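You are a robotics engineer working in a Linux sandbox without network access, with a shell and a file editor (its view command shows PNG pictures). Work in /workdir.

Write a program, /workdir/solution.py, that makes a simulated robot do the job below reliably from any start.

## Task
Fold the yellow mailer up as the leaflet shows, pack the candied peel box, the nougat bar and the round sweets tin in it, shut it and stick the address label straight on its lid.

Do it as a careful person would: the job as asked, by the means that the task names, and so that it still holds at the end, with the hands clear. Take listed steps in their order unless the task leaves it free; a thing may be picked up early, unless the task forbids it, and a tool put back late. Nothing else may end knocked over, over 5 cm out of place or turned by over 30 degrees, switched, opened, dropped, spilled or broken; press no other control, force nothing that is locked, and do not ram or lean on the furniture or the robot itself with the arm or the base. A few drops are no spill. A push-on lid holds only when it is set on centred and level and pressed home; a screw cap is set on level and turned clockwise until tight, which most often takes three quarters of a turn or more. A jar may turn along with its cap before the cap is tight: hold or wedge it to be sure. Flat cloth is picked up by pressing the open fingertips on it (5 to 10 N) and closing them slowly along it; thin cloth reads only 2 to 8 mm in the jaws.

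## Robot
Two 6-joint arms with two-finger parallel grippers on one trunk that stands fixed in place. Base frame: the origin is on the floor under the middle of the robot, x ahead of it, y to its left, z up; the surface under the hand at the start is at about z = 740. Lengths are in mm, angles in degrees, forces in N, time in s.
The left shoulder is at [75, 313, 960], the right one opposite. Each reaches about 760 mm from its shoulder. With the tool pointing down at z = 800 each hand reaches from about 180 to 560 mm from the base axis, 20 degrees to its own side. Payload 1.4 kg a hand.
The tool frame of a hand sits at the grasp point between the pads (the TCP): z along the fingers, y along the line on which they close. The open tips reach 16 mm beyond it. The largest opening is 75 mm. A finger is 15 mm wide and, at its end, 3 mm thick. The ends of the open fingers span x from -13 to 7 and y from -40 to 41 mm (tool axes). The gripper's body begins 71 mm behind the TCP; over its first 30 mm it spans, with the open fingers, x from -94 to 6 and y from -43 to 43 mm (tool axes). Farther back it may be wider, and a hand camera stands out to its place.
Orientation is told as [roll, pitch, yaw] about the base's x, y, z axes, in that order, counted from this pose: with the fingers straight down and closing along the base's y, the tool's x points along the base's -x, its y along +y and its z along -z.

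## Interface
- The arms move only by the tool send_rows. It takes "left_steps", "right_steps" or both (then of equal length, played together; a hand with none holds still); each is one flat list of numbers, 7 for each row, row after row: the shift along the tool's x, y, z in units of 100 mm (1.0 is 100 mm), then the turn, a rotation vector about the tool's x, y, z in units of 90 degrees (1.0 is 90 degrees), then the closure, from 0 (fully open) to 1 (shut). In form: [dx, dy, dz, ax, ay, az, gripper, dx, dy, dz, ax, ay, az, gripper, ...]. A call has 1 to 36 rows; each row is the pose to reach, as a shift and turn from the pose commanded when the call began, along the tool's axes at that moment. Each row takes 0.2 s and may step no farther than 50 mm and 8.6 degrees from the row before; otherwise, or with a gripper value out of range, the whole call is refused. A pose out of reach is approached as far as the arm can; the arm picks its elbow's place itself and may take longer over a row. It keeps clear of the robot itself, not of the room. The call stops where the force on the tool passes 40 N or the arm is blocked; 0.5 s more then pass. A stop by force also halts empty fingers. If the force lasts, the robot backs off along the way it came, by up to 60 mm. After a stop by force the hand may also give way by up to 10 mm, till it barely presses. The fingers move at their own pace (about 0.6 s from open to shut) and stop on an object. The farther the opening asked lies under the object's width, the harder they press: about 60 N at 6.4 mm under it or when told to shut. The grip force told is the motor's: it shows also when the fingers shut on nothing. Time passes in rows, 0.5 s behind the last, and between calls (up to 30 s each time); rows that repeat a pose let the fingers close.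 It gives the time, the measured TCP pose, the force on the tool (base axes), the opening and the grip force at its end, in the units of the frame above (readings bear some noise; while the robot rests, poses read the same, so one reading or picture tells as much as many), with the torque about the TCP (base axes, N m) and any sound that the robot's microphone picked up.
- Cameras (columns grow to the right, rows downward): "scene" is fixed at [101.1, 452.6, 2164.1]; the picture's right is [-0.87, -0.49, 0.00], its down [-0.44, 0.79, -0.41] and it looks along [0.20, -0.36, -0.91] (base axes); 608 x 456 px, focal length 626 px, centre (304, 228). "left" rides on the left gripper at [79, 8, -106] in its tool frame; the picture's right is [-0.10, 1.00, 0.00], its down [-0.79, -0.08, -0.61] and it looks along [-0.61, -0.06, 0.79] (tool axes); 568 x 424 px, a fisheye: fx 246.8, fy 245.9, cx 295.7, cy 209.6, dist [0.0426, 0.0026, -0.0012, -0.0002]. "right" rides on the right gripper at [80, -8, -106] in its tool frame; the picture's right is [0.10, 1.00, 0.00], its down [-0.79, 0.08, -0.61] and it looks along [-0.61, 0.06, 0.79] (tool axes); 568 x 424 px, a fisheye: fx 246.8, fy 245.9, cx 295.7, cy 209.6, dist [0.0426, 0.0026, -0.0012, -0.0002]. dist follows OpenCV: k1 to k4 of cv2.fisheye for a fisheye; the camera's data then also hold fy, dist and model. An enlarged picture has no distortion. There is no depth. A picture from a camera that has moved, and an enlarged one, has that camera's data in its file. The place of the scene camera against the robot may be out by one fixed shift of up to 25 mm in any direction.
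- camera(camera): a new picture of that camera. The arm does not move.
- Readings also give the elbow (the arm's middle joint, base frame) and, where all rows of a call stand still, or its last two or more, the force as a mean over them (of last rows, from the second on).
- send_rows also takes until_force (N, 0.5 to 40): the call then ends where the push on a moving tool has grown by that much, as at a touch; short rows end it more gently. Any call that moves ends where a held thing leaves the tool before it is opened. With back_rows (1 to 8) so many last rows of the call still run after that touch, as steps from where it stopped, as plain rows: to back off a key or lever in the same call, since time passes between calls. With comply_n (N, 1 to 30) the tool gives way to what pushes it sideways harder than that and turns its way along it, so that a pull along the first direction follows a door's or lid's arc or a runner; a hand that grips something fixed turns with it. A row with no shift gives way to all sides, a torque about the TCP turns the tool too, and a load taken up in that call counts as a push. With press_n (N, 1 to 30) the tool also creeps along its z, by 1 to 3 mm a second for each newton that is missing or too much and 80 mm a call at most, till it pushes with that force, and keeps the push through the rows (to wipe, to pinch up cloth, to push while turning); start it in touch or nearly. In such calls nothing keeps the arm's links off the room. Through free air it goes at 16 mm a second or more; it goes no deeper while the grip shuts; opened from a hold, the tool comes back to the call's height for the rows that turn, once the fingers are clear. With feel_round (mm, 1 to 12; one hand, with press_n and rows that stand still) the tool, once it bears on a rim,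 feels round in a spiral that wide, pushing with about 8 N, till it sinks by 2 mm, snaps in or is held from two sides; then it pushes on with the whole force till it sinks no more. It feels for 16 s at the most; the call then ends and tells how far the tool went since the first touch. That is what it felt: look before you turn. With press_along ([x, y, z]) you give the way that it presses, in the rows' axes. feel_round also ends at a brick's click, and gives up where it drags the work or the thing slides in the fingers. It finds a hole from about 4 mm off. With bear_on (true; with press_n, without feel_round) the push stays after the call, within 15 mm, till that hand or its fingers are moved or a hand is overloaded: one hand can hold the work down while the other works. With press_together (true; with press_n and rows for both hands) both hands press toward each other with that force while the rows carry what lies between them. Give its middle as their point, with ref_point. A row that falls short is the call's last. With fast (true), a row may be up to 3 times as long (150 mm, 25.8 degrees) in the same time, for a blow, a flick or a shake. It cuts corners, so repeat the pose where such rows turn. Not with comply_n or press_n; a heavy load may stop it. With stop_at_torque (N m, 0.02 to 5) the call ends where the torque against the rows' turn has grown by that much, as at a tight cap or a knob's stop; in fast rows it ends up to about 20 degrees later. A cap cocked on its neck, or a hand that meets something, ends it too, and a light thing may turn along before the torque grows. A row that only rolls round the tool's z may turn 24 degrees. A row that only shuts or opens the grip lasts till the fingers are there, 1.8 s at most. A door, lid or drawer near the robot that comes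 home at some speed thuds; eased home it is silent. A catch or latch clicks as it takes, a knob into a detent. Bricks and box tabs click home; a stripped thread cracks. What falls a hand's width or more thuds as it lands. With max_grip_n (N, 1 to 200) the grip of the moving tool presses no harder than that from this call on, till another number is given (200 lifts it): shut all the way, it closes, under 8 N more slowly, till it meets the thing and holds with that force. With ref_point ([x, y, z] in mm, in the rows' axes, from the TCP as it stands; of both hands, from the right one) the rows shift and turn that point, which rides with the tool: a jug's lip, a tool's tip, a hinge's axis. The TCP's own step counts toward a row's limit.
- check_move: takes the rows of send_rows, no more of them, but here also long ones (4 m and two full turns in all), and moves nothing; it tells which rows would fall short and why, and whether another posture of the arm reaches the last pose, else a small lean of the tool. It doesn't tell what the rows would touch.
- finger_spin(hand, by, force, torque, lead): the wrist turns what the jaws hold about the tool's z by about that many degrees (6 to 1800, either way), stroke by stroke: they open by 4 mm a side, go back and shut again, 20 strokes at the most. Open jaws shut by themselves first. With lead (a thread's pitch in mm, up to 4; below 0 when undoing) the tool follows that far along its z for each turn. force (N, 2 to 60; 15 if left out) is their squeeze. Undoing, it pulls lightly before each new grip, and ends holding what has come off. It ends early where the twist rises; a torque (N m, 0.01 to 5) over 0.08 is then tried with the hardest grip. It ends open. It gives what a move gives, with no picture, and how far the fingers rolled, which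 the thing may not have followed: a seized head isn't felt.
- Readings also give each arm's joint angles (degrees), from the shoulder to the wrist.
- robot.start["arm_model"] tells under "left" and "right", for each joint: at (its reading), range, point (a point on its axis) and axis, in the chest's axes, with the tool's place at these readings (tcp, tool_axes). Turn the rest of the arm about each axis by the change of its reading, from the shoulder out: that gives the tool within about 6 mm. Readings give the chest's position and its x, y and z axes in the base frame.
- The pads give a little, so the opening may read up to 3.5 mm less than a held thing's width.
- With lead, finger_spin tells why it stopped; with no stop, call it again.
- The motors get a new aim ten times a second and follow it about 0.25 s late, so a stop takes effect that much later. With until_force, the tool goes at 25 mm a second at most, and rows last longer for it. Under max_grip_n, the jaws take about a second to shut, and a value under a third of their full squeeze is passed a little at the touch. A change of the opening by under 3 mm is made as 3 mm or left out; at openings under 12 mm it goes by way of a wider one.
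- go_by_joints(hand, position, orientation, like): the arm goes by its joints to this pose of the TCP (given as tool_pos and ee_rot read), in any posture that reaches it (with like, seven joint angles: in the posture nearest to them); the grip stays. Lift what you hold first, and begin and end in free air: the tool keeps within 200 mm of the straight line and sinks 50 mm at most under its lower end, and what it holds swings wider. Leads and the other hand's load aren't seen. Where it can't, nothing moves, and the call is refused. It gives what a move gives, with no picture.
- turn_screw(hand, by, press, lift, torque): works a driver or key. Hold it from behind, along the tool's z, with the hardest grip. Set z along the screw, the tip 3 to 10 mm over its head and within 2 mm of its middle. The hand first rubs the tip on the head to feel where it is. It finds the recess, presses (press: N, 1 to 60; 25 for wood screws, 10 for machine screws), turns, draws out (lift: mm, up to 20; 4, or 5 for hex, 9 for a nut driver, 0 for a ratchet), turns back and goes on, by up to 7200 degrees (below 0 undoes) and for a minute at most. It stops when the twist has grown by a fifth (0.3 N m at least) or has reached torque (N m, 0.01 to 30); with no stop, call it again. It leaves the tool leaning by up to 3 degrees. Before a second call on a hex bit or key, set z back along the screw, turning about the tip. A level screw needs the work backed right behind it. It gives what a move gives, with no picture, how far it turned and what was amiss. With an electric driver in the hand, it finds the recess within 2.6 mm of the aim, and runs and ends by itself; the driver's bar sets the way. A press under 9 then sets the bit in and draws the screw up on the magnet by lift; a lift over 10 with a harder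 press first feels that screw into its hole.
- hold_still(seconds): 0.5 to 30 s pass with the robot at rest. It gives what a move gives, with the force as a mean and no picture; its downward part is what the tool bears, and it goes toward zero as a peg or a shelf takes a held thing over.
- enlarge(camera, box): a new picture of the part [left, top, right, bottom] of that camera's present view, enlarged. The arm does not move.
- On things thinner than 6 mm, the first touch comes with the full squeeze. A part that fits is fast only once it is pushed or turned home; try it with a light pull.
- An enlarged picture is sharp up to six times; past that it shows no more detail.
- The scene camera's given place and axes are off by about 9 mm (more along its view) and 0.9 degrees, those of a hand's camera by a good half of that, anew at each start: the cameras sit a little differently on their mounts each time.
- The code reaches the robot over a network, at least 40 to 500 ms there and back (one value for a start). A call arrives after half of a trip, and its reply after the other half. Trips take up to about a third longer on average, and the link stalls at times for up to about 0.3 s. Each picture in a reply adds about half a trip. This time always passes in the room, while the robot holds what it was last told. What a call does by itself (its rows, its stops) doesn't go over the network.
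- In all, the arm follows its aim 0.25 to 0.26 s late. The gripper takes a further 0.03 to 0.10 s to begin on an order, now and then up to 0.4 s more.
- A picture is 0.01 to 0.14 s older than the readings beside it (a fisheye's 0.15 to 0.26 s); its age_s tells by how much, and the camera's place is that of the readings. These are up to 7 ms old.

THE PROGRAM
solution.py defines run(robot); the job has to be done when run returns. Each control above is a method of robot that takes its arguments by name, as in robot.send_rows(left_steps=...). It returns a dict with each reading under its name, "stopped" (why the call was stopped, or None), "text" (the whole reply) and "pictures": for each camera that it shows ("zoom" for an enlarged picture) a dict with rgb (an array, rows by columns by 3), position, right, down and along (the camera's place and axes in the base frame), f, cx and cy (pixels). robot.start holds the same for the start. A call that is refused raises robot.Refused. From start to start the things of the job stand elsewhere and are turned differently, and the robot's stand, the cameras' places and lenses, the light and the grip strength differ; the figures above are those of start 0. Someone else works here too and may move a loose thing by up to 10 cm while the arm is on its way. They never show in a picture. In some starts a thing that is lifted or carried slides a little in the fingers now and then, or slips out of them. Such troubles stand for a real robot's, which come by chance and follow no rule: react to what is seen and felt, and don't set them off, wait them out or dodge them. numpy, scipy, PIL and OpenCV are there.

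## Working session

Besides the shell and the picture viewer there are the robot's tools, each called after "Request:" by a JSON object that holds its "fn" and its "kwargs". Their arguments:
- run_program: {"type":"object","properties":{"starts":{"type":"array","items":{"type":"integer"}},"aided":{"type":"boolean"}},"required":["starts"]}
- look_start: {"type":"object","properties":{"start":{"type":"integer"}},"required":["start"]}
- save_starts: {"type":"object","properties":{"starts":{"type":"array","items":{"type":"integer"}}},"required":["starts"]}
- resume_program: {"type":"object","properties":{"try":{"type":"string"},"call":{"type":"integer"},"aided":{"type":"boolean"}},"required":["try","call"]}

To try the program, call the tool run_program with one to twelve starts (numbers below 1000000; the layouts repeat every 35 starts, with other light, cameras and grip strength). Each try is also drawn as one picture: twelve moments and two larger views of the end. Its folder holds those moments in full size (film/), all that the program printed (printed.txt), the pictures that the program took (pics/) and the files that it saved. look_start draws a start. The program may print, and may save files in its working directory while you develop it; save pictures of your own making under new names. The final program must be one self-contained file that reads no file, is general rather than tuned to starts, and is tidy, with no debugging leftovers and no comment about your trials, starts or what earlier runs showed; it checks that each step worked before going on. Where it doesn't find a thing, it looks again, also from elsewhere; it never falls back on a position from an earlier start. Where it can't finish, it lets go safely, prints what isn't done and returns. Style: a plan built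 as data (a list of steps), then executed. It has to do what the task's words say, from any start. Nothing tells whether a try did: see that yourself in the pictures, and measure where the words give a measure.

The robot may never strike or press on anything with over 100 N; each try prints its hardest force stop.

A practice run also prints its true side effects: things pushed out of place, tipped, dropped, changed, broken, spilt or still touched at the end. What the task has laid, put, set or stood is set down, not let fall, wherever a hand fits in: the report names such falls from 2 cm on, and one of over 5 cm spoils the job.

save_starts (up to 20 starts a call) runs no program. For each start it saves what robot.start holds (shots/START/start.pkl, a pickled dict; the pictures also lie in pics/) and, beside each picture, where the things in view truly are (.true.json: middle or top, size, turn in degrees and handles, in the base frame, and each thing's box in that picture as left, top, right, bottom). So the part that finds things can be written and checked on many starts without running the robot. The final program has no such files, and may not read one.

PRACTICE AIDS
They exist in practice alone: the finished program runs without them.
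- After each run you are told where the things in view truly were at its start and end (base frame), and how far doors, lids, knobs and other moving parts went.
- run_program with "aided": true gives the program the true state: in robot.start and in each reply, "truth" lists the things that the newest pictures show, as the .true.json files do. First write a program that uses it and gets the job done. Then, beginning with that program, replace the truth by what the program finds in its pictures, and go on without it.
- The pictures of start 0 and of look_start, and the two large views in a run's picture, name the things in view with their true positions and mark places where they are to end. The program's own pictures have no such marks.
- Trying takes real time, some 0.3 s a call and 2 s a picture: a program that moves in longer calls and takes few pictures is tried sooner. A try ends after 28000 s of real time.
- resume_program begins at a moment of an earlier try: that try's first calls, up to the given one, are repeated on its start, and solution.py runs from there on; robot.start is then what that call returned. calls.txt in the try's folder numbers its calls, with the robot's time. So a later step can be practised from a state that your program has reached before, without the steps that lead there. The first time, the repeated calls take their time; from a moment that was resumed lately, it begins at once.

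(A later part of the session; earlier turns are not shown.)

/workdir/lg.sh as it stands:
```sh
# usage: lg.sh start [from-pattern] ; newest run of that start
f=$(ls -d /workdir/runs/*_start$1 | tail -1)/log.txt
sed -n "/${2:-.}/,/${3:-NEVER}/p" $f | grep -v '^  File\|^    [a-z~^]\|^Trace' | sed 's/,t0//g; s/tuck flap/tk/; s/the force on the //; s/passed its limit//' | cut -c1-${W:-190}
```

```bash
cd /workdir; W=170 sh lg.sh 0 '== 9' ; echo; W=170 sh lg.sh 14 '== 11'
```

```text
== 9 fold the left ears in call 189 t=398.0 B=80 F=83 box=413,-78,-90 lI=15
194 roll l:(-139,-5,96) e(3,-1,5) L(-49,-30) w59.8 f3 | B=80 F=83 box=413,-78,-90 lI=31 lO=62 lT=8.7 lfe=90 
195 roll l:(-85,-9,85) e(2,-5,6) L(-49,-30) w74.9 f5 | B=79 F=83 box=413,-78,-90 lI=32 lO=90 lT=9.9 lbe=90 lfe=90 
196 roll l:(-65,-6,64) e(3,-2,6) L(-31,-30) w66.2 f4 | B=79 F=83 box=413,-78,-90 lI=43 lO=91 lT=48 lbe=93 lfe=95 
197 roll l:(-73,-3,40) e(2,1,6) L(-6,-31) w39.2 f3 | B=79 F=83 box=414,-78,-90 lI=80 lO=88 lT=66 lbe=89 lfe=90 
198 roll l:(-79,-2,36) e(2,2,7) L(-1,-31) w23.0 f3 | B=79 F=83 box=414,-78,-90 lI=98 lO=89 lT=66 lbe=89 lfe=90 
200 press 3 0 l:(-84,-41,84) e(1,0,7) L(-0,-28) w8.6 f8 | B=80 F=83 box=414,-78,-90 lI=117 lO=90 lT=63 lbe=90 lfe=90 
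201 press 14 None l:(-81,-38,87) e(4,3,10) L(-1,-28) w8.6 f19 | B=80 F=83 box=414,-78,-90 lI=117 lO=90 lT=63 lbe=90 lfe=90 
204 B upright r:(67,61,97) e(1,4,-3) L(50,4) w30.2 f8 | B=91 F=83 box=412,-78,-91 lI=117 lO=90 lT=63 lbe=90 lfe=90 
205 off r:(203,-20,101) e(-2,-0,1) L(51,5) w30.2 f4 | B=91 F=83 box=412,-78,-91 lI=116 lO=90 lT=63 lbe=90 lfe=90 rI=23 
208 F upright r:(55,-57,56) e(-0,-1,1) L(28,-14) w0.0 f6 | B=91 F=91 box=415,-79,-90 lI=116 lO=90 lT=64 lbe=90 lfe=90 
209 off r:(214,-59,100) e(-1,1,0) L(28,-15) w0.0 f2 | B=91 F=91 box=415,-79,-90 lI=116 lO=90 lT=64 lbe=90 lfe=90 rI=23 
210 press 29 None l:(-79,-37,83) e(6,4,6) L(-1,-28) w8.6 f30 | B=91 F=91 box=415,-79,-90 lI=115 lO=90 lT=65 lbe=90 lfe=90 rI=23 
211 wait l:(-79,-37,83) e(6,4,6) L(-1,-28) w8.6 f30 | B=91 F=91 box=415,-79,-90 lI=112 lO=90 lT=68 lbe=90 lfe=90 rI=23 
212 wait l:(-79,-37,83) e(6,4,6) L(-1,-28) w8.6 f30 | B=91 F=91 box=415,-79,-90 lI=111 lO=90 lT=69 lbe=90 lfe=90 rI=23 
213 wait l:(-79,-37,83) e(6,4,6) L(-1,-28) w8.6 f31 | B=91 F=91 box=415,-79,-90 lI=111 lO=90 lT=69 lbe=90 lfe=90 rI=23 
214 wait l:(-79,-37,83) e(6,4,6) L(-1,-28) w8.6 f31 | B=91 F=91 box=416,-79,-90 lI=111 lO=90 lT=70 lbe=90 lfe=90 rI=23 
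215 wait l:(-79,-37,83) e(6,4,6) L(-1,-29) w8.6 f30 | B=91 F=91 box=416,-79,-90 lI=110 lO=90 lT=70 lbe=90 lfe=90 rI=23 
216 press 3 None l:(-83,-39,84) e(2,2,7) L(0,-28) w8.6 f5 | B=91 F=91 box=416,-79,-90 lI=110 lO=90 lT=70 lbe=90 lfe=90 rI=23 
217 press 14 None l:(-80,-37,86) e(5,4,9) L(-1,-29) w8.6 f16 | B=91 F=91 box=416,-79,-90 lI=110 lO=90 lT=70 lbe=90 lfe=90 rI=23 
219 B upright r:(66,61,102) e(-0,4,2) L(50,4) w0.0 f6 | B=91 F=91 box=414,-79,-92 lI=110 lO=90 lT=70 lbe=90 lfe=90 
220 off r:(200,-19,103) e(-5,1,3) L(51,5) w0.0 f3 | B=91 F=91 box=414,-79,-92 lI=110 lO=90 lT=70 lbe=90 lfe=90 rI=23 
223 F upright r:(54,-55,58) e(-1,1,3) L(28,-15) w0.0 f7 | B=91 F=91 box=417,-79,-90 lI=111 lO=90 lT=69 lbe=90 lfe=90 
224 off r:(213,-59,100) e(-2,1,0) L(28,-15) w0.0 f3 | B=91 F=91 box=417,-79,-90 lI=111 lO=90 lT=69 lbe=90 lfe=90 rI=23 
225 press 29 None l:(-79,-36,82) e(6,5,5) L(-1,-29) w8.6 f31 | B=91 F=91 box=417,-79,-90 lI=111 lO=90 lT=69 lbe=90 lfe=90 rI=23 
226 wait l:(-79,-36,82) e(6,5,5) L(-1,-29) w8.6 f31 | B=91 F=91 box=417,-79,-90 lI=107 lO=90 lT=73 lbe=90 lfe=90 rI=23 
227 wait l:(-79,-36,81) e(6,5,4) L(-0,-29) w9.0 f30 | B=91 F=91 box=417,-79,-90 lI=102 lO=90 lT=78 lbe=90 lfe=90 rI=23 
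   !228 hold_still None ['heard: click, click']
228 wait l:(-79,-36,81) e(6,5,4) L(-0,-29) w9.0 f30 | B=91 F=91 box=417,-79,-90 lI=100 lO=90 lT=80 lbe=90 lfe=90 rI=23 
229 press 32 13 l:(-79,-37,80) e(6,4,3) L(-1,-28) w13.0 f28 | B=91 F=91 box=417,-78,-90,t1 lI=86 lO=90 lT=95 lbe=90 lfe=90 rI=23 
230 press 3 None l:(-84,-40,76) e(1,1,-1) L(-0,-27) w13.0 f2 | B=91 F=91 box=417,-78,-90,t1 lI=86 lO=90 lT=95 lbe=90 lfe=90 rI=23 
234 SEE 0.75 x=402 y=-80 yaw=-91 B=91 | B=91 F=91 box=416,-77,-90 lI=86 lO=90 lT=94 lbe=90 lfe=90
239 SEE 0.78 x=401 y=8 yaw=-90 B=91 | B=91 F=91 box=415,12,-90 lI=86 lO=90 lT=94 lbe=90 lfe=90
== 10 roll and lock the left side wall call 239 t=530.3 B=91 F=91 box=415,12,-90 lI=86 lO=90 lT=94 lbe=90 lfe=90
244 ear 40 r:(114,-43,26) e(0,-5,-1) L(50,-11) w0.0 f2 | F=91 box=415,12,-90 lI=86 lO=90 lT=94 lbe=90 lfe=90 rI=23 rfe=34 
245 ear 80 r:(95,-29,27) e(-2,-4,-1) L(49,-18) w0.0 f2 | F=91 box=415,12,-90 lI=86 lO=90 lT=94 lbe=90 lfe=90 rfe=69 
246 ear 120 r:(75,-27,25) e(0,-1,-3) L(48,-20) w0.0 f4 | F=91 box=415,12,-90 lI=86 lO=90 lT=94 lbe=90 lfe=90 rfe=120 
247 ear 158 r:(57,-37,21) e(2,1,-1) L(49,-20) w0.0 f4 | F=91 box=414,13,-91 lI=86 lO=90 lT=94 lbe=90 lfe=90 rfe=162 
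248 ear top r:(56,-37,21) e(1,1,-1) L(49,-20) w0.0 f3 | F=91 box=414,13,-91 lI=86 lO=90 lT=94 lbe=90 lfe=90 rfe=162 
249 ear off r:(175,12,84) e(0,12,-1) L(49,-10) w0.0 f3 | F=91 box=414,13,-91 lI=86 lO=90 lT=94 lbe=90 lfe=90 rI=23 
256 ear 40 r:(114,33,25) e(0,-4,-1) L(51,-3) w0.0 f5 | box=414,13,-91 lI=86 lO=90 lT=94 lbe=90 lfe=90 rI=23 rbe=44 rfe=91 
257 ear 80 r:(96,21,27) e(-1,-3,0) L(49,-22) w0.0 f3 | box=414,13,-91 lI=86 lO=90 lT=94 lbe=90 lfe=90 rI=23 rbe=77 rfe=91 
258 ear 120 r:(75,25,28) e(0,0,1) L(45,-34) w0.0 f3 | B=91 box=414,13,-91 lI=86 lO=90 lT=94 lbe=90 lfe=90 rbe=113 rfe=91 
259 ear 158 r:(55,34,23) e(0,-3,2) L(42,-38) w0.0 f4 | B=91 F=91 box=415,13,-91 lI=86 lO=90 lT=94 lbe=90 lfe=90 rbe=157 rfe=91 
260 ear top r:(55,35,23) e(0,-2,2) L(42,-38) w0.0 f3 | B=91 F=91 box=415,13,-91 lI=86 lO=90 lT=94 lbe=90 lfe=90 rbe=158 rfe=91 
261 ear off r:(175,11,86) e(-0,11,1) L(50,-9) w0.0 f3 | B=91 F=91 box=415,13,-91 lI=86 lO=90 lT=94 lbe=90 lfe=90 rI=23 
263 SEE 0.79 x=401 y=9 yaw=-91 F=81 B=91 rfe=75 rbe=97 | B=91 F=91 box=415,13,-91 lI=86 lO=90 lT=94 lbe=90 lfe=90 rfe=91
== 11 fold the right ears in call 263 t=568.0 B=91 F=91 box=415,13,-91 lI=86 lO=90 lT=94 lbe=90 lfe=90 rfe=91
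269 roll r:(143,2,95) e(1,6,4) L(48,-31) w59.8 f3 | F=91 box=415,13,-90 lI=86 lO=90 lT=94 lbe=90 lfe=90 rI=48 rO=50 rT=10 
270 roll r:(85,1,87) e(-2,5,8) L(50,-32) w74.9 f4 | box=415,13,-91 lI=86 lO=90 lT=94 lbe=90 lfe=90 rI=57 rO=75 rT=12 rfe=91 
271 roll r:(67,1,63) e(-1,5,5) L(31,-32) w66.2 f1 | box=415,13,-91 lI=86 lO=90 lT=94 lbe=90 lfe=90 rI=85 rO=88 rT=13 rbe=89 rfe=91 
272 roll r:(73,4,39) e(-2,8,5) L(6,-32) w38.9 f3 | box=415,13,-90 lI=86 lO=90 lT=94 lbe=90 lfe=90 rI=135 rO=89 rT=11 rbe=90 rfe=90 
273 roll r:(78,4,37) e(-4,8,8) L(1,-32) w23.4 f5 | box=415,13,-90 lI=86 lO=90 lT=94 lbe=90 lfe=90 rI=134 rO=90 rT=25 rbe=90 rfe=90 
   !274 send_rows stopped in row 4 (right hand): the held thing left the tool; the commanded pose is now the measured one []
277 press 3 0 r:(83,-37,81) e(-2,4,4) L(0,-28) w10.1 f2 | box=415,13,-90 lI=86 lO=90 lT=94 lbe=90 lfe=90 rI=122 rO=90 rT=57 rbe=90 rfe=90 
278 press 29 None r:(79,-34,82) e(-6,7,5) L(1,-29) w8.6 f24 | box=415,13,-90 lI=86 lO=90 lT=94 lbe=90 lfe=90 rI=120 rO=90 rT=60 rbe=90 rfe=90 
279 wait r:(79,-34,82) e(-6,7,5) L(1,-29) w8.6 f24 | box=415,13,-90 lI=86 lO=90 lT=94 lbe=90 lfe=90 rI=120 rO=90 rT=60 rbe=90 rfe=90 
280 wait r:(79,-34,82) e(-6,7,5) L(1,-29) w8.6 f24 | box=415,13,-90 lI=86 lO=90 lT=94 lbe=90 lfe=90 rI=119 rO=90 rT=60 rbe=90 rfe=90 
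281 wait r:(79,-34,82) e(-6,7,5) L(1,-29) w8.6 f25 | box=415,13,-90 lI=86 lO=90 lT=94 lbe=90 lfe=90 rI=119 rO=90 rT=60 rbe=90 rfe=90 
282 wait r:(79,-34,82) e(-6,7,5) L(1,-29) w8.6 f24 | box=415,13,-90 lI=86 lO=90 lT=94 lbe=90 lfe=90 rI=119 rO=90 rT=61 rbe=90 rfe=90 
283 wait r:(79,-34,82) e(-6,7,5) L(1,-29) w8.6 f24 | box=415,13,-90 lI=86 lO=90 lT=94 lbe=90 lfe=90 rI=119 rO=90 rT=61 rbe=90 rfe=90 
284 press 3 None r:(83,-37,81) e(-2,4,4) L(0,-29) w8.6 f1 | box=415,13,-90 lI=86 lO=90 lT=94 lbe=90 lfe=90 rI=119 rO=90 rT=61 rbe=90 rfe=90 
FAILED 12 Traceback (most recent call last):
       ~~~~^^^^^^^^^^^^
ctl.Trouble: the tabs of a side wall did not click into the base


== 11 fold the right ears in call 238 t=586.1 B=91 F=91 box=407,16,-89 lI=89 lO=90 lT=91 lbe=90 lfe=90 rfe=92
244 roll r:(144,-3,94) e(2,1,3) L(48,-30) w60.5 f3 | F=91 box=406,16,-89 lI=89 lO=90 lT=91 lbe=90 lfe=90 rI=48 rO=50 rT=10 
245 roll r:(85,-5,87) e(-2,-1,8) L(49,-30) w74.9 f4 | box=406,16,-89 lI=89 lO=90 lT=91 lbe=90 lfe=90 rI=54 rO=78 rT=12 rfe=92 
246 roll r:(66,-5,62) e(-2,-1,4) L(31,-30) w65.9 f1 | box=406,16,-89 lI=89 lO=90 lT=91 lbe=90 lfe=90 rI=87 rO=89 rT=13 rbe=89 rfe=92 
247 roll r:(73,-3,38) e(-2,1,4) L(6,-30) w39.4 f2 | box=406,16,-89 lI=89 lO=90 lT=91 lbe=90 lfe=90 rI=135 rO=89 rT=11 rbe=90 rfe=90 
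   !248 send_rows stopped in row 3 (right hand): the held thing left the tool; the commanded pose is now the measured one []
250 roll r:(78,-3,35) e(-3,1,6) L(1,-30) w21.4 f6 | box=406,16,-89 lI=89 lO=90 lT=91 lbe=90 lfe=90 rI=132 rO=90 rT=31 rbe=90 rfe=90 
   !251 send_rows stopped in row 3 (right hand): the held thing left the tool; the commanded pose is now the measured one []
254 press 3 0 r:(84,-41,78) e(-0,-0,1) L(0,-27) w8.6 f5 | box=406,16,-89 lI=89 lO=90 lT=91 lbe=90 lfe=90 rI=121 rO=90 rT=59 rbe=90 rfe=90 
255 press 29 None r:(82,-40,76) e(-2,1,-1) L(1,-27) w8.6 f28 | box=406,16,-89 lI=89 lO=90 lT=91 lbe=90 lfe=90 rI=119 rO=90 rT=61 rbe=90 rfe=90 
256 wait r:(82,-40,76) e(-2,1,-1) L(0,-27) w8.6 f27 | box=406,16,-89 lI=89 lO=90 lT=91 lbe=90 lfe=90 rI=117 rO=90 rT=62 rbe=90 rfe=90 
257 wait r:(82,-40,76) e(-2,1,-1) L(0,-27) w8.6 f27 | box=406,16,-89 lI=89 lO=90 lT=91 lbe=90 lfe=90 rI=116 rO=90 rT=64 rbe=90 rfe=90 
258 wait r:(82,-40,76) e(-2,1,-1) L(0,-27) w8.6 f27 | box=406,16,-89 lI=89 lO=90 lT=91 lbe=90 lfe=90 rI=115 rO=90 rT=64 rbe=90 rfe=90 
259 wait r:(82,-40,76) e(-2,1,-1) L(0,-27) w8.6 f27 | box=406,16,-89 lI=89 lO=90 lT=91 lbe=90 lfe=90 rI=114 rO=90 rT=66 rbe=90 rfe=90 
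260 wait r:(82,-40,76) e(-2,1,-1) L(0,-27) w8.6 f27 | box=406,16,-89 lI=89 lO=90 lT=91 lbe=90 lfe=90 rI=113 rO=90 rT=67 rbe=90 rfe=90 
261 press 3 None r:(84,-40,78) e(-0,1,1) L(-0,-27) w8.6 f5 | box=406,16,-89 lI=89 lO=90 lT=91 lbe=90 lfe=90 rI=113 rO=90 rT=67 rbe=90 rfe=90 
FAILED 12 Traceback (most recent call last):
       ~~~~^^^^^^^^^^^^
ctl.Trouble: the tabs of a side wall did not click into the base
```

```bash
cd /workdir && W=160 sh lg.sh 1 '== 8' | grep -v 'wait\|ear [0-9]'; echo; W=160 sh lg.sh 12 '== 4'
```

```text
== 8 fold the front wall up call 151 t=381.0 box=410,-46,-88 lI=18 rI=24
164 ear top l:(-51,-41,29) e(4,-2,6) L(-50,-20) w0.0 f2 | B=75 F=68 box=410,-46,-88 lfe=157 
165 ear off l:(-172,10,82) e(3,10,-3) L(-50,-9) w0.0 f1 | B=75 F=68 box=410,-46,-88 lI=18 
176 ear top l:(-57,46,25) e(-2,3,-0) L(-42,-39) w0.0 f4 | B=56 F=68 box=410,-46,-88 lbe=149 lfe=89 
177 ear off l:(-174,7,81) e(1,7,-4) L(-49,-9) w0.0 f2 | B=58 F=68 box=410,-46,-88 lI=18 lbe=84 
179 SEE 0.75 x=401 y=-53 yaw=-89 F=70 B=58 lfe=95 lbe=87 | B=58 F=68 box=410,-46,-88 lI=18 lfe=89 rI=24
181 B upright l:(-69,64,88) e(-3,7,-12) L(-49,2) w0.0 f5 | B=88 F=68 box=410,-46,-88 lW=8.0 lbe=84 lfe=89 lid=-3.6 
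182 off l:(-205,-22,95) e(-0,-2,-5) L(-50,6) w0.0 f4 | B=79 F=68 box=410,-46,-88 lI=18 
186 F upright l:(-51,-58,58) e(4,-2,3) L(-29,-14) w0.0 f5 | B=79 F=92 box=410,-46,-88 lbe=84 lfe=89 
187 off l:(-213,-55,104) e(2,5,4) L(-29,-16) w0.0 f2 | B=79 F=82 box=410,-46,-88 lI=18 
188 SEE 0.78 x=398 y=-52 yaw=-89 F=86 B=77 | B=79 F=82 box=410,-46,-88 lI=18
== 9 fold the left ears in call 188 t=457.7 B=79 F=82 box=410,-46,-88 lI=18
192 roll l:(-142,-4,95) e(0,0,4) L(-49,-30) w59.8 f3 | B=79 F=82 box=410,-46,-88 lI=37 lO=58 lT=9.5 lfe=89 
193 roll l:(-83,-7,86) e(4,-3,7) L(-50,-30) w74.8 f5 | B=79 F=82 box=410,-46,-88 lI=38 lO=88 lT=9.6 lbe=89 lfe=89 
194 roll l:(-66,-5,63) e(2,-1,5) L(-31,-30) w66.8 f5 | B=79 F=82 box=410,-46,-88 lI=64 lO=91 lT=27 lbe=94 lfe=96 
195 roll l:(-73,-1,39) e(2,3,5) L(-6,-31) w39.2 f2 | B=78 F=82 box=410,-46,-88 lI=119 lO=89 lT=25 lbe=89 lfe=89 
196 roll l:(-78,-1,36) e(4,3,7) L(-1,-30) w23.5 f5 | B=78 F=82 box=410,-46,-88 lI=126 lO=90 lT=34 lbe=90 lfe=90 
   !197 send_rows stopped in row 3 (left hand): the held thing left the tool; the commanded pose is now the measured one []
200 press 3 0 l:(-85,-39,80) e(-1,2,3) L(-0,-28) w8.5 f6 | B=79 F=82 box=410,-45,-88 lI=122 lO=90 lT=58 lbe=90 lfe=90 
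201 press 14 None l:(-83,-38,82) e(1,3,5) L(-1,-28) w8.2 f17 | B=79 F=82 box=410,-45,-88 lI=122 lO=90 lT=58 lbe=90 lfe=90 
204 B upright r:(80,72,87) e(14,15,-13) L(48,-0) w29.8 f11 | B=80 F=82 box=407,-44,-89 lI=120 lO=90 lT=60 lbe=90 lfe=90 lid=13 
205 off r:(204,-29,94) e(-1,-9,-6) L(50,7) w30.0 f4 | B=80 F=82 box=407,-44,-90 lI=120 lO=90 lT=60 lbe=90 lfe=90 rI=24 
209 F upright r:(57,-59,54) e(2,-3,-1) L(28,-13) w0.0 f8 | B=80 F=82 box=415,-43,-85 lI=119 lO=90 lT=60 lbe=90 lfe=90 
210 off r:(213,-56,96) e(-2,4,-4) L(28,-14) w0.0 f2 | B=80 F=82 box=415,-43,-85 lI=119 lO=90 lT=61 lbe=90 lfe=90 rI=24 
211 press 29 None l:(-85,-38,77) e(-1,3,0) L(1,-28) w8.5 f30 | B=80 F=82 box=415,-43,-85 lI=119 lO=90 lT=61 lbe=90 lfe=90 rI=24 
217 press 3 None l:(-85,-37,80) e(-1,4,3) L(1,-29) w8.5 f3 | B=80 F=82 box=415,-43,-86 lI=118 lO=90 lT=62 lbe=90 lfe=90 rI=24 
218 press 14 None l:(-84,-36,81) e(0,5,4) L(0,-29) w8.5 f16 | B=80 F=82 box=415,-43,-86 lI=118 lO=90 lT=62 lbe=90 lfe=90 rI=24 
220 B upright r:(66,66,97) e(-0,9,-3) L(50,3) w0.0 f9 | B=85 F=82 box=409,-44,-90 lI=117 lO=90 lT=62 lbe=90 lfe=90 lid=8.5 
221 off r:(199,-18,101) e(-6,2,1) L(51,6) w0.0 f3 | B=86 F=82 box=409,-44,-90 lI=117 lO=90 lT=62 lbe=90 lfe=90 rI=24 
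224 F upright r:(54,-58,55) e(-1,-2,0) L(28,-14) w0.0 f7 | B=86 F=85 box=415,-44,-87 lI=117 lO=90 lT=63 lbe=90 lfe=90 
225 off r:(214,-59,101) e(-1,1,1) L(28,-15) w0.0 f3 | B=86 F=85 box=415,-44,-87 lI=117 lO=90 lT=63 lbe=90 lfe=90 rI=24 
226 press 29 None l:(-84,-36,78) e(0,5,1) L(1,-28) w8.5 f28 | B=86 F=85 box=415,-44,-87 lI=117 lO=90 lT=63 lbe=90 lfe=90 rI=24 
232 press 3 None l:(-85,-36,80) e(-1,5,3) L(1,-28) w8.5 f4 | B=86 F=85 box=415,-44,-87 lI=117 lO=90 lT=63 lbe=90 lfe=90 rI=24 
233 press 14 None l:(-83,-35,80) e(1,6,3) L(0,-29) w8.5 f19 | B=85 F=85 box=415,-44,-87 lI=117 lO=90 lT=63 lbe=90 lfe=90 rI=24 
FAILED 10 Traceback (most recent call last):
       ~~~~^^^^^^^^^^^^
ctl.Trouble: the tabs of a side wall did not click into the base


== 4 lift the front wall call 97 t=210.1 box=328,-42,-89 lI=16 rI=25
98 SEE 0.86 x=322 y=-44 yaw=-89 | box=328,-42,-89 lI=16 rI=25
FAILED 5 Traceback (most recent call last):
       ~~~~^^^^^^^^^^^^
ctl.Trouble: a hand met something in its way
```

```bash
cd /workdir && W=150 sh lg.sh 4 '== 1 '; echo; W=170 sh lg.sh 9 '== 9' | grep -v 'wait\| off ' | sed 's/lbe=90 lfe=90//' | head -42
```

```text
== 1 find room for folding call 43 t=75.9 box=312,138,-106
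44 SEE 0.95 x=305 y=141 yaw=-105 | box=312,138,-106
50 pressed l:(-147,-68,1) e(-4,-10,1) L(1,2) w0.0 f8 r:(150,62,1) e(6,4,1) L(-1,-0) w0.0 f10 | box=312,138,-106 
51 lag l:(-143,-61,2) e(1,-4,2) L(-0,0) w0.0 f5 r:(140,55,-0) e(-4,-2,-0) L(1,1) w0.0 f10 | box=340,144,-91 
51 lag l:(-143,-61,2) e(1,-4,2) L(-0,0) w0.0 f5 r:(140,55,-0) e(-4,-2,-0) L(1,1) w0.0 f10 | box=340,144,-91 
51 slid l:(-143,-61,2) e(1,-4,2) L(-0,0) w0.0 f5 r:(140,55,-0) e(-4,-2,-0) L(1,1) w0.0 f10 | box=340,144,-91 
54 SEE 0.91 x=333 y=147 yaw=-90 | box=340,144,-91
59 down l:(-192,-1,2) e(-0,-1,0) L(-2,0) w74.8 f13 | box=340,144,-91 
60 shut l:(-168,-1,4) e(0,-1,1) L(-2,0) w65.5 f15 | box=340,146,-91 
61 top 55 l:(-170,-0,6) e(-1,0,3) L(55,0) w65.2 f18 | box=340,146,-91 lI=56 
65 SEE 0.90 x=332 y=149 yaw=-90 lI=24 | box=340,146,-91 lI=24
== 2 lift the left side flap call 65 t=116.9 box=340,146,-91 lI=24
66 SEE 0.91 x=332 y=149 yaw=-90 | box=340,146,-91 lI=24
71 down r:(193,-3,3) e(1,-3,1) L(2,0) w75.0 f13 | box=340,146,-91 
72 shut r:(167,-3,5) e(-2,-3,2) L(3,1) w65.0 f18 | box=340,144,-91 
73 top 30 r:(170,-3,6) e(1,-3,3) L(-30,1) w65.0 f19 | box=340,144,-91 rI=31 
77 SEE 0.91 x=332 y=147 yaw=-90 rI=14 | box=340,144,-91 lI=24
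== 3 lift the right side flap call 77 t=139.9 box=340,144,-91 lI=24
78 SEE 0.91 x=332 y=147 yaw=-90 | box=340,144,-91 lI=24
82 pressed l:(-144,60,1) e(-1,2,1) L(0,-1) w0.0 f7 r:(155,-65,2) e(12,-8,2) L(-2,1) w0.0 f11 | box=340,144,-91 lI=24 rI=7.9 
83 lag l:(-145,48,-0) e(-2,-10,-0) L(1,2) w0.0 f8 r:(150,-68,1) e(7,-10,1) L(-1,1) w0.0 f12 | box=343,146,-90 lI=24 rI=8.0 
84 lag l:(-143,54,-0) e(1,-4,-0) L(0,1) w0.0 f7 r:(147,-50,1) e(4,8,1) L(-0,-2) w0.0 f8 | box=357,143,-88 lI=24 rI=8.1 
85 slid l:(-143,54,0) e(1,-4,0) L(0,1) w0.0 f4 r:(146,-50,1) e(3,8,1) L(-0,-1) w0.0 f8 | box=357,143,-88 lI=24 rI=8.1 
88 SEE 0.90 x=348 y=146 yaw=-88 | box=356,143,-89 lI=24
91 down l:(-48,-83,4) e(-3,-4,2) L(1,-2) w74.8 f19 | box=356,143,-89 lI=24 
92 shut l:(-47,-54,6) e(-2,2,3) L(1,-3) w63.0 f23 | box=355,143,-89 lI=24 
93 top 50 l:(-51,-60,10) e(-6,-4,7) L(3,51) w62.8 f23 | F=51 box=355,143,-89 lI=24 
97 SEE 0.89 x=346 y=146 yaw=-88 F=22 | F=21 box=355,143,-89 lI=24
== 4 lift the front wall call 97 t=181.6 F=21 box=355,143,-89 lI=24
98 SEE 0.91 x=347 y=146 yaw=-88 | F=21 box=355,143,-89 lI=24
102 pressed l:(-148,62,1) e(-4,4,1) L(1,-1) w0.0 f7 r:(153,-66,1) e(10,-8,1) L(-2,2) w0.0 f11 | box=355,143,-89 lI=24 rI=8.1 
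103 lag l:(-139,66,1) e(4,8,1) L(-1,-2) w0.0 f8 r:(150,-45,3) e(6,12,3) L(-2,-3) w0.0 f6 | box=342,141,-88 lI=24 rI=8.2 
104 lag l:(-143,52,1) e(0,-6,1) L(0,1) w0.0 f8 r:(145,-58,3) e(2,-0,3) L(-1,0) w0.0 f9 | box=328,145,-88 lI=24 rI=8.2 
104 slid l:(-143,52,1) e(0,-6,1) L(0,1) w0.0 f8 r:(145,-58,3) e(2,-0,3) L(-1,0) w0.0 f9 | box=328,145,-88 lI=24 rI=8.2 
107 SEE 0.78 x=324 y=156 yaw=-89 | F=16 box=332,153,-90 lI=24
113 down l:(-108,74,3) e(0,-1,1) L(-0,2) w75.0 f20 | F=16 box=332,153,-90 lI=24 
114 shut l:(-108,50,5) e(0,-2,2) L(-0,2) w72.5 f21 | F=16 box=332,153,-90 lI=24 
115 top 35 l:(-103,57,5) e(5,5,2) L(-3,-36) w65.5 f18 | B=34 F=16 box=329,154,-90,t2 lI=24 lO=1.7 lbe=10 
119 SEE 0.80 x=322 y=156 yaw=-89 B=3 base=3 | B=8.0 F=17 box=330,154,-90,t7 lI=24
FAILED 5 lift the back wall
120 SEE 0.78 x=322 y=156 yaw=-89 | B=8.0 F=17 box=330,154,-90,t7 lI=24
124 down l:(-108,77,3) e(0,2,1) L(0,1) w75.0 f21 | B=6.9 F=17 box=329,154,-90 lI=24 
125 shut l:(-108,51,5) e(0,-1,2) L(0,2) w69.5 f20 | B=6.9 F=17 box=329,154,-90 lI=24 
126 top 35 l:(-103,58,4) e(5,6,1) L(-2,-36) w65.2 f21 | B=42 F=17 box=328,154,-91,t1 lI=24 lbe=2.7 
130 SEE 0.83 x=321 y=157 yaw=-90 B=6 base=7 | B=11 F=17 box=329,154,-91,t10 lI=24
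FAILED 5 lift the back wall

== 9 fold the left ears in call 207 t=507.2 B=81 F=83 box=406,37,-93 lI=23
211 roll l:(-142,-3,91) e(0,1,0) L(-48,-29) w59.6 f4 | B=81 F=83 box=406,37,-93 lI=47 lO=52 lT=9.8 lfe=94 
212 roll l:(-83,-5,84) e(4,-1,5) L(-49,-30) w74.8 f3 | B=80 F=83 box=406,37,-93 lI=50 lO=82 lT=10 lbe=88 lfe=94 
213 roll l:(-66,-5,58) e(2,-1,-0) L(-31,-30) w66.4 f3 | B=80 F=83 box=406,37,-93 lI=90 lO=89 lT=13 lbe=89 lfe=94 
214 roll l:(-72,-3,35) e(3,1,1) L(-6,-30) w38.8 f3 | B=80 F=83 box=406,37,-93 lI=134 lO=90 lT=11 lbe=90 lfe=91 
215 roll l:(-78,-3,32) e(4,1,3) L(-1,-30) w23.2 f5 | B=80 F=83 box=406,37,-93 lI=126 lO=90 lT=36  
   !216 send_rows stopped in row 4 (left hand): the held thing left the tool; the commanded pose is now the measured one []
219 press 3 0 l:(-84,-39,77) e(1,2,0) L(0,-27) w8.8 f5 | B=80 F=83 box=406,37,-93 lI=121 lO=90 lT=59  
220 press 14 None l:(-82,-37,79) e(3,4,2) L(-1,-28) w8.8 f13 | B=80 F=83 box=406,37,-93 lI=120 lO=90 lT=59  
223 B upright r:(73,58,88) e(7,1,-12) L(48,4) w30.4 f5 | B=80 F=83 box=397,39,-97 lI=119 lO=90 lT=61  lid=9.1 
228 F upright r:(56,-59,56) e(1,-3,1) L(28,-14) w0.0 f8 | B=81 F=84 box=410,46,-89,t1 lI=117 lO=90 lT=62  
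230 press 29 None l:(-86,-40,75) e(-1,1,-2) L(1,-27) w8.8 f28 | B=81 F=84 box=408,46,-90 lI=116 lO=90 lT=64  rI=12 
236 press 3 None l:(-88,-41,77) e(-3,-0,0) L(1,-27) w8.8 f1 | B=82 F=84 box=406,44,-92 lI=107 lO=90 lT=73  rI=12 
237 press 14 None l:(-85,-39,78) e(-0,2,1) L(0,-27) w8.8 f11 | B=82 F=84 box=405,43,-92 lI=108 lO=90 lT=72  rI=12 
239 B upright r:(63,56,101) e(-3,-1,1) L(50,5) w0.0 f5 | B=88 F=84 box=401,41,-94 lI=108 lO=90 lT=72  lid=2.3 
243 F upright r:(57,-58,55) e(2,-2,-0) L(28,-14) w0.0 f6 | B=88 F=91 box=406,43,-92 lI=107 lO=90 lT=74  
245 press 29 None l:(-83,-38,78) e(2,3,1) L(-0,-28) w8.8 f21 | B=88 F=91 box=405,42,-92 lI=106 lO=90 lT=74  rI=12 
   !250 hold_still None ['heard: click, click']
251 press 32 13 l:(-84,-39,76) e(1,2,-1) L(-0,-28) w12.8 f26 | B=88 F=91 box=403,42,-93,t2 lI=87 lO=90 lT=94  rI=12 
252 press 3 None l:(-86,-43,75) e(-1,-2,-2) L(0,-26) w12.8 f1 | B=88 F=91 box=403,43,-93 lI=87 lO=90 lT=93  rI=12 
256 SEE 0.85 x=396 y=52 yaw=-91 B=88 | B=88 F=91 box=402,41,-93 lI=88 lO=90 lT=93 
261 SEE 0.85 x=395 y=129 yaw=-90 B=89 | B=88 F=91 box=403,120,-92,t1 lI=88 lO=90 lT=93 
== 10 roll and lock the left side wall call 261 t=668.0 B=88 F=91 box=403,120,-92,t1 lI=88 lO=90 lT=93 
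265 ear 40 r:(111,-39,29) e(-3,-1,2) L(50,-12) w0.0 f4 | F=91 box=405,121,-90,t1 lI=88 lO=90 lT=93  rI=12 rfe=34 
266 ear 80 r:(97,-33,25) e(0,-8,-3) L(48,-16) w0.0 f5 | F=91 box=406,122,-90,t1 lI=88 lO=90 lT=93  rfe=53 
267 ear 120 r:(84,-36,16) e(9,-10,-12) L(46,-17) w0.0 f9 | F=91 box=407,123,-89,t1 lI=88 lO=90 lT=93  rfe=71 
268 ear 158 r:(74,-49,6) e(19,-11,-16) L(45,-15) w0.0 f11 | B=88 F=91 box=408,129,-89 lI=88 lO=90 lT=93  rfe=64 
269 ear top r:(73,-49,6) e(18,-11,-16) L(45,-15) w0.0 f10 | B=88 F=91 box=408,130,-89 lI=88 lO=90 lT=93  rfe=64 
274 ear 40 r:(110,26,21) e(-4,-12,-6) L(50,-1) w0.0 f5 | box=408,130,-89 lI=88 lO=90 lT=93  rI=12 rfe=36 
275 ear 80 r:(92,22,24) e(-5,-3,-4) L(49,-21) w0.0 f4 | box=408,130,-89 lI=88 lO=90 lT=93  rI=12 rfe=36 
276 ear 120 r:(71,30,27) e(-4,4,-1) L(45,-35) w0.0 f2 | F=91 box=408,129,-89 lI=88 lO=90 lT=93  rfe=36 
277 ear 158 r:(55,46,23) e(0,8,1) L(42,-40) w0.0 f3 | B=88 box=408,129,-89 lI=88 lO=90 lT=93  rfe=36 
278 ear top r:(55,47,23) e(0,9,1) L(42,-40) w0.0 f4 | B=88 F=91 box=408,129,-89 lI=88 lO=90 lT=93  rfe=36 
281 SEE 0.73 x=398 y=138 yaw=-88 F=83 B=89 rfe=137 rbe=85 | B=88 F=91 box=407,129,-89 lI=88 lO=90 lT=92  rfe=33
== 11 fold the right ears in call 281 t=709.6 B=88 F=91 box=407,129,-89 lI=88 lO=90 lT=92  rfe=33
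287 roll r:(143,-4,94) e(1,-0,3) L(48,-29) w60.0 f3 | F=91 box=407,129,-89 lI=88 lO=90 lT=92  rI=44 rT=45 rfe=33 
288 roll r:(101,1,82) e(14,5,3) L(47,-31) w75.2 f13 | box=410,133,-87 lI=88 lO=90 lT=92  rI=40 rO=2.7 rfe=34 
289 roll r:(83,5,65) e(15,9,7) L(27,-31) w66.0 f8 | box=412,140,-85 lI=88 lO=90 lT=92  rI=38 rfe=59 
290 roll r:(80,2,43) e(5,6,9) L(5,-31) w38.8 f5 | box=412,140,-85 lI=88 lO=90 lT=92  rI=37 rT=113 rfe=78 
291 roll r:(86,1,38) e(4,5,9) L(-0,-31) w22.8 f4 | box=411,140,-85 lI=88 lO=90 lT=92  rI=37 rT=116 rfe=81 
293 press 3 0 r:(83,-40,98) e(-2,1,21) L(0,-28) w18.4 f13 | box=411,140,-85 lI=88 lO=90 lT=92  rI=33 rT=125 rfe=87 
   !294 send_rows stopped in row 10 (right hand): tool  at 55 N (the readings are from after the stop); the commanded pose is now the measured one []
```

```bash
cd /workdir && ls runs/055_start9 | head -20; sed -n '262,270p' runs/055_start9/calls.txt | cut -c1-200; tail -4 runs/055_start12/calls.txt | cut -c1-200; cat dev/dry.py dev/dryall.py dev/geo.py; grep room runs/055_start*/log.txt | grep -v ==
```

```text
calls.txt
film
film.png
log.txt
pics
printed.txt
see_0052.pkl
see_0062.pkl
see_0072.pkl
see_0084.pkl
see_0085.pkl
see_0093.pkl
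see_0103.pkl
see_0104.pkl
see_0116.pkl
see_0117.pkl
see_0127.pkl
see_0139.pkl
see_0153.pkl
see_0162.pkl
262 672.1 s send_rows
263 674.0 s send_rows
264 675.9 s send_rows
265 677.6 s send_rows
266 679.1 s send_rows
267 680.7 s send_rows
268 682.1 s send_rows
269 685.0 s hold_still
270 687.3 s send_rows
97 210.5 s enlarge
98 211.2 s enlarge
99 215.8 s send_rows
100 217.9 s send_rows
"""Dev only: plays the step functions on ideal arms and tells clearances."""
import sys, inspect
from plan import arm_pts, arms_dist, deck_dist, panel_dist
from mailer import *
import harness
harness.log = lambda *a: None
harness.note = harness.snap = harness.seen = harness.save = lambda *a, **k: None
class DryArm(Arm):
    def __init__(s, hand):
        s.hand = hand; s.offset = np.zeros(6); s.flex = np.zeros(6); s.play = 0; s.slack = 0; s.heading = np.zeros(6)
        s.goal, s.force, s.gap, s.point = park_pose(hand), np.zeros(3), OPEN, TIP; s.q = arm_joints(hand, s.goal); s.width = OPEN
class Dry(Rig):
    def __init__(s, x, y, yaw=-90, quiet=False, near=6, **angles):
        s.arm = {h: DryArm(h) for h in HANDS}; s.box = flat_pose(x, y, yaw); s.mailer = Mailer(s.box); s.mailer.state.update(angles)
        s.quiet, s.near, s.worst, s.blocks, s.heard, s.follow = quiet, near, {}, {}, [], None
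        s.reply = {'text': '', 'stopped': None}; s.time = 0; s.clicks = 0
    def wait(s, seconds): s.time += seconds; s.clicks += 2
    def trim(s, *a): pass
    def reach(s, speed=150., within=1.5, **paths): s.move(speed, 2, **paths)
    def play(s, rows, settle, options):
        where = [f'{f.function}:{f.lineno}' for f in inspect.stack(0)[1:7] if f.function not in ('move', 'reach', 'go', 'fly', '<module>', 'wrapped')][0]
        n = len(next(iter(rows.values()))); hits = {}; low = {}; s.time += 0.2 * (n + settle) + 1
        frames = s.mailer.frames(s.mailer.state)
        for k in range(n):
            pts = {}
            for h, arm in s.arm.items():
                if h in rows: arm.goal, arm.force, arm.gap = rows[h][k]; arm.width = arm.gap
                q = arm_joints(h, arm.goal)
                if q is None: print(where, h, 'OUT OF REACH'); continue
                arm.q = q; pts[h] = arm_pts(h, arm.goal, arm.gap)
                if h in rows:
                    low['m' + h[0]] = min(low.get('m' + h[0], 99), arm.margin(arm.goal))
                    for name, (T, half) in s.blocks.items():
                        low[name] = min(low.get(name, 999), np.linalg.norm(np.maximum(np.abs(apply(inv(T), pts[h])) - half, 0), axis=1).min())
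                    far = np.linalg.norm(pts[h] - arm.tip, axis=1) > arm.gap / 2 + 25
                    low['table'] = min(low.get('table', 999), pts[h][far, 2].min() - TABLE)
                    if not s.quiet:
                        X = pts[h][np.linalg.norm(pts[h] - s.box[:3, 3], axis=1) < 340]
                        for name, T in frames.items():
                            if len(X):
                                d = panel_dist(T, PANELS[name][3], X); i = d.argmin()
                                if d[i] < s.near:
                                    old = hits.get((h[0], name), (99, k, k, 0))
                                    hits[h[0], name] = (min(old[0], d[i]), old[1], k, apply(inv(arm.goal), X[i])[2] if d[i] < old[0] else old[3])
            if len(pts) == 2: low['arms'] = min(low.get('arms', 999), arms_dist(pts['left'][::2], pts['right'][::2])[0])
        for key, v in low.items():
            if v < s.worst.get(key, (999,))[0]: s.worst[key] = (v, where)
        if hits: print(where, ' '.join(f'{h}-{name}:{d:.0f}[{a}-{b}/{n}]z{z:.0f}' for (h, name), (d, a, b, z) in hits.items()))
    def report(s, name=''):
        print('==', name, ' '.join(f'{k}={v:.0f}@{w}' for k, (v, w) in sorted(s.worst.items()) if v < 45)); s.worst = {}
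"""Dev only: dry-plays the whole plan on true layouts. usage: dryall.py first last starts..."""
import sys; sys.path.insert(0,'/workdir/dev')
from dry import *
import harness
harness.note_thing = harness.note_sight = lambda *a, **k: None
import fold, goods, label, steps, things
from stats import truth
def play(n, first=1, last=99, show=False):
    T=truth(n); P=lambda name,z: flat_pose(*T[name]['centre'][:2],T[name]['yaw'],TABLE+z)
    m=T['yellow mailer']; r=Dry(*m['centre'][:2],m['yaw'],quiet=True,near=3)
    W={g.name:P(g.name,g.top) for g in (things.TIN,things.PEEL,things.NOUGAT,things.LABEL)}; W['board']=flat_pose(*T['candied peel box']['centre'][:2],T['round sweets tin']['yaw'],TABLE+9)
    r.blocks={'feeder':(W['address label']@rigid(p=[0,43,-38]),[60,59,37]),'board':(W['board']@rigid(p=[0,0,-4.5]),[75,120,4.5])}
    def find(rig,thing,side):
        rig.move(250,3,**{fold.HAND[side]:rig.route(fold.HAND[side],goods.swung(fold.HAND[side],35))}); return W[thing.name]
    def locate(rig,*s): return 1
    for mod in (fold,goods,label,steps):
        mod.find=find; mod.locate=locate; mod.spot=lambda v,t,mid,*a: W[t.name] if np.linalg.norm(W[t.name][:2,3]-mid)<5 else flat_pose(*mid,0); mod.fit_thing=lambda v,t,p,*a:(p,1.); mod.holds=lambda *a:True
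        mod.fit_outline=lambda v,i,T,*a:(T,1.); mod.whiteness=lambda *a:None
    peel=fold.peel; steps.peel=lambda *a:(peel(*a),True)[1]; label.log=lambda *a: out.append(' '.join(map(str,a)))
    r.look=r.zoom=lambda *a:None; real=r.play; out=[]
    def quick(rows,settle,options):
        for h in rows: r.arm[h].goal,r.arm[h].force,r.arm[h].gap=rows[h][-1]; r.arm[h].q=arm_joints(h,r.arm[h].goal)
    for k,(what,step,*args) in list(enumerate(steps.PLAN))[1:last+1]:
        def wrapped(*a):
            (real if k>=first else quick)(*a)
            for arm in r.arm.values(): arm.width=70
        r.play=wrapped; r.quiet=not(show and k>=first)
        step(r,*args)
        bad=' '.join(f'{key}={v:.0f}@{w}' for key,(v,w) in sorted(r.worst.items()) if v<(8 if key!='table' else 2) and not(key=='board' and 'pick' in w))
        if bad: out.append(f'[{k}] {bad}')
        r.worst={}
    print(n,round(r.left-r.right),f'{r.time:.0f}s',' | '.join(out))
if __name__=='__main__':
    for n in sys.argv[3:]: play(int(n.rstrip('s')),int(sys.argv[1]),int(sys.argv[2]),n.endswith('s'))
"""Dev only: surface points of the gripper and wrist, card panels, clearances."""
from ctl import *
from scipy.spatial import cKDTree, ConvexHull
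def finger_pts(width):
    P=[]
    for d in np.r_[0:70:3,76]:
        z=16-d; xl=np.interp(d,[0,48,67,76],[-6,-56,-95,-95]); t=np.interp(d,[0,10,28,45,68,76],[2.2,4,8,14,25,27])
        for x in np.linspace(xl,6,int((6-xl)/4)+2):
            for s in (-1,1):
                P+=[(x,s*width/2,z),(x,s*(width/2+t),z)]
                if x in (xl,6): P+=[(x,s*(width/2+k*t),z) for k in (.25,.5,.75)]
    return np.array(P)
def boxpts(lo,hi,step=7):
    ax=[np.linspace(a,b,int((b-a)/step)+2) for a,b in zip(lo,hi)]
    G=np.stack(np.meshgrid(*ax),-1).reshape(-1,3)
    return G[((G==lo)|(G==hi)).any(1)]
def cyl(a,b,r,step=9):
    a,b=np.array(a,float),np.array(b,float); d=(b-a)/np.linalg.norm(b-a); e=np.cross(d,[.3,.5,.81]); e/=np.linalg.norm(e); f=np.cross(d,e)
    ring=[np.cos(t)*e+np.sin(t)*f for t in np.linspace(0,6.283,int(6.283*r/step)+2)]
    return np.array([a+(b-a)*s+r*q for s in np.linspace(0,1,int(np.linalg.norm(b-a)/step)+2) for q in ring]+[c+r*k*q for c in (a,b) for k in (.3,.65) for q in ring[::2]])
_c={}
def gripper_pts(hand,width,cam=True):
    k=(hand,round(width),cam)
    if k not in _c:
        s=SIDE[hand]; w=max(43,width/2+27)
        P=[finger_pts(width),boxpts([-95,-w,-68],[6,w,-60]),boxpts([-95,-43,-88],[6,43,-68]),cyl([-44,0,-88],[-44,0,-145],29)]
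        if cam: P+=[cyl([-15,0,-123],[80,-8*s,-123],6),boxpts([72,-8*s-14,-132],[102,-8*s+14,-102])]
        _c[k]=np.vstack(P)
    return _c[k]
def arm_pts(hand,T,width=0,cam=True):
    q=arm_joints(hand,T); P,A,_=arm_frames(hand,q)
    W=P[4]; z=T[:3,2]
    out=[apply(T,gripper_pts(hand,width,cam)),cyl(W+22*z,W-35*z,30),cyl(W-30*A[4],W+ 55*SIDE[hand]*-A[4],30),cyl(P[3]-35*A[3],P[3]+35*A[3],31),cyl(P[3],W,28)]
    up=np.cross(A[2],P[3]-P[2]); up/=np.linalg.norm(up)
    out.append(cyl(P[2]-45*up,P[3],26,14))
    return np.vstack(out)
def deck_dist(X):
    lo,hi=np.array([-80,-410,850]),np.array([160,410,893])
    return np.linalg.norm(np.maximum(np.maximum(lo-X,X-hi),0),axis=1)
def arms_dist(A,B):
    d,i=cKDTree(A).query(B); k=d.argmin(); return d[k],i[k],k
runs/055_start0/log.txt:room 201.6554208840687 -398.515148652044 709.574137036906
runs/055_start1/log.txt:room 221.4295952670989 -339.5333420979167 652.0824709463957
runs/055_start12/log.txt:room 204.920544090235 -319.4857926090019 646.2861664553382
runs/055_start12/log.txt:    place_blank(rig, *room)
runs/055_start14/log.txt:room 184.82220424858224 -362.64914119253706 724.2139420849016
runs/055_start4/log.txt:room 445.1746640920979 -158.89792353227244 604.5138953603799
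runs/055_start9/log.txt:room 326.08375845104547 -200.53697753349834 728.0380434432736
```

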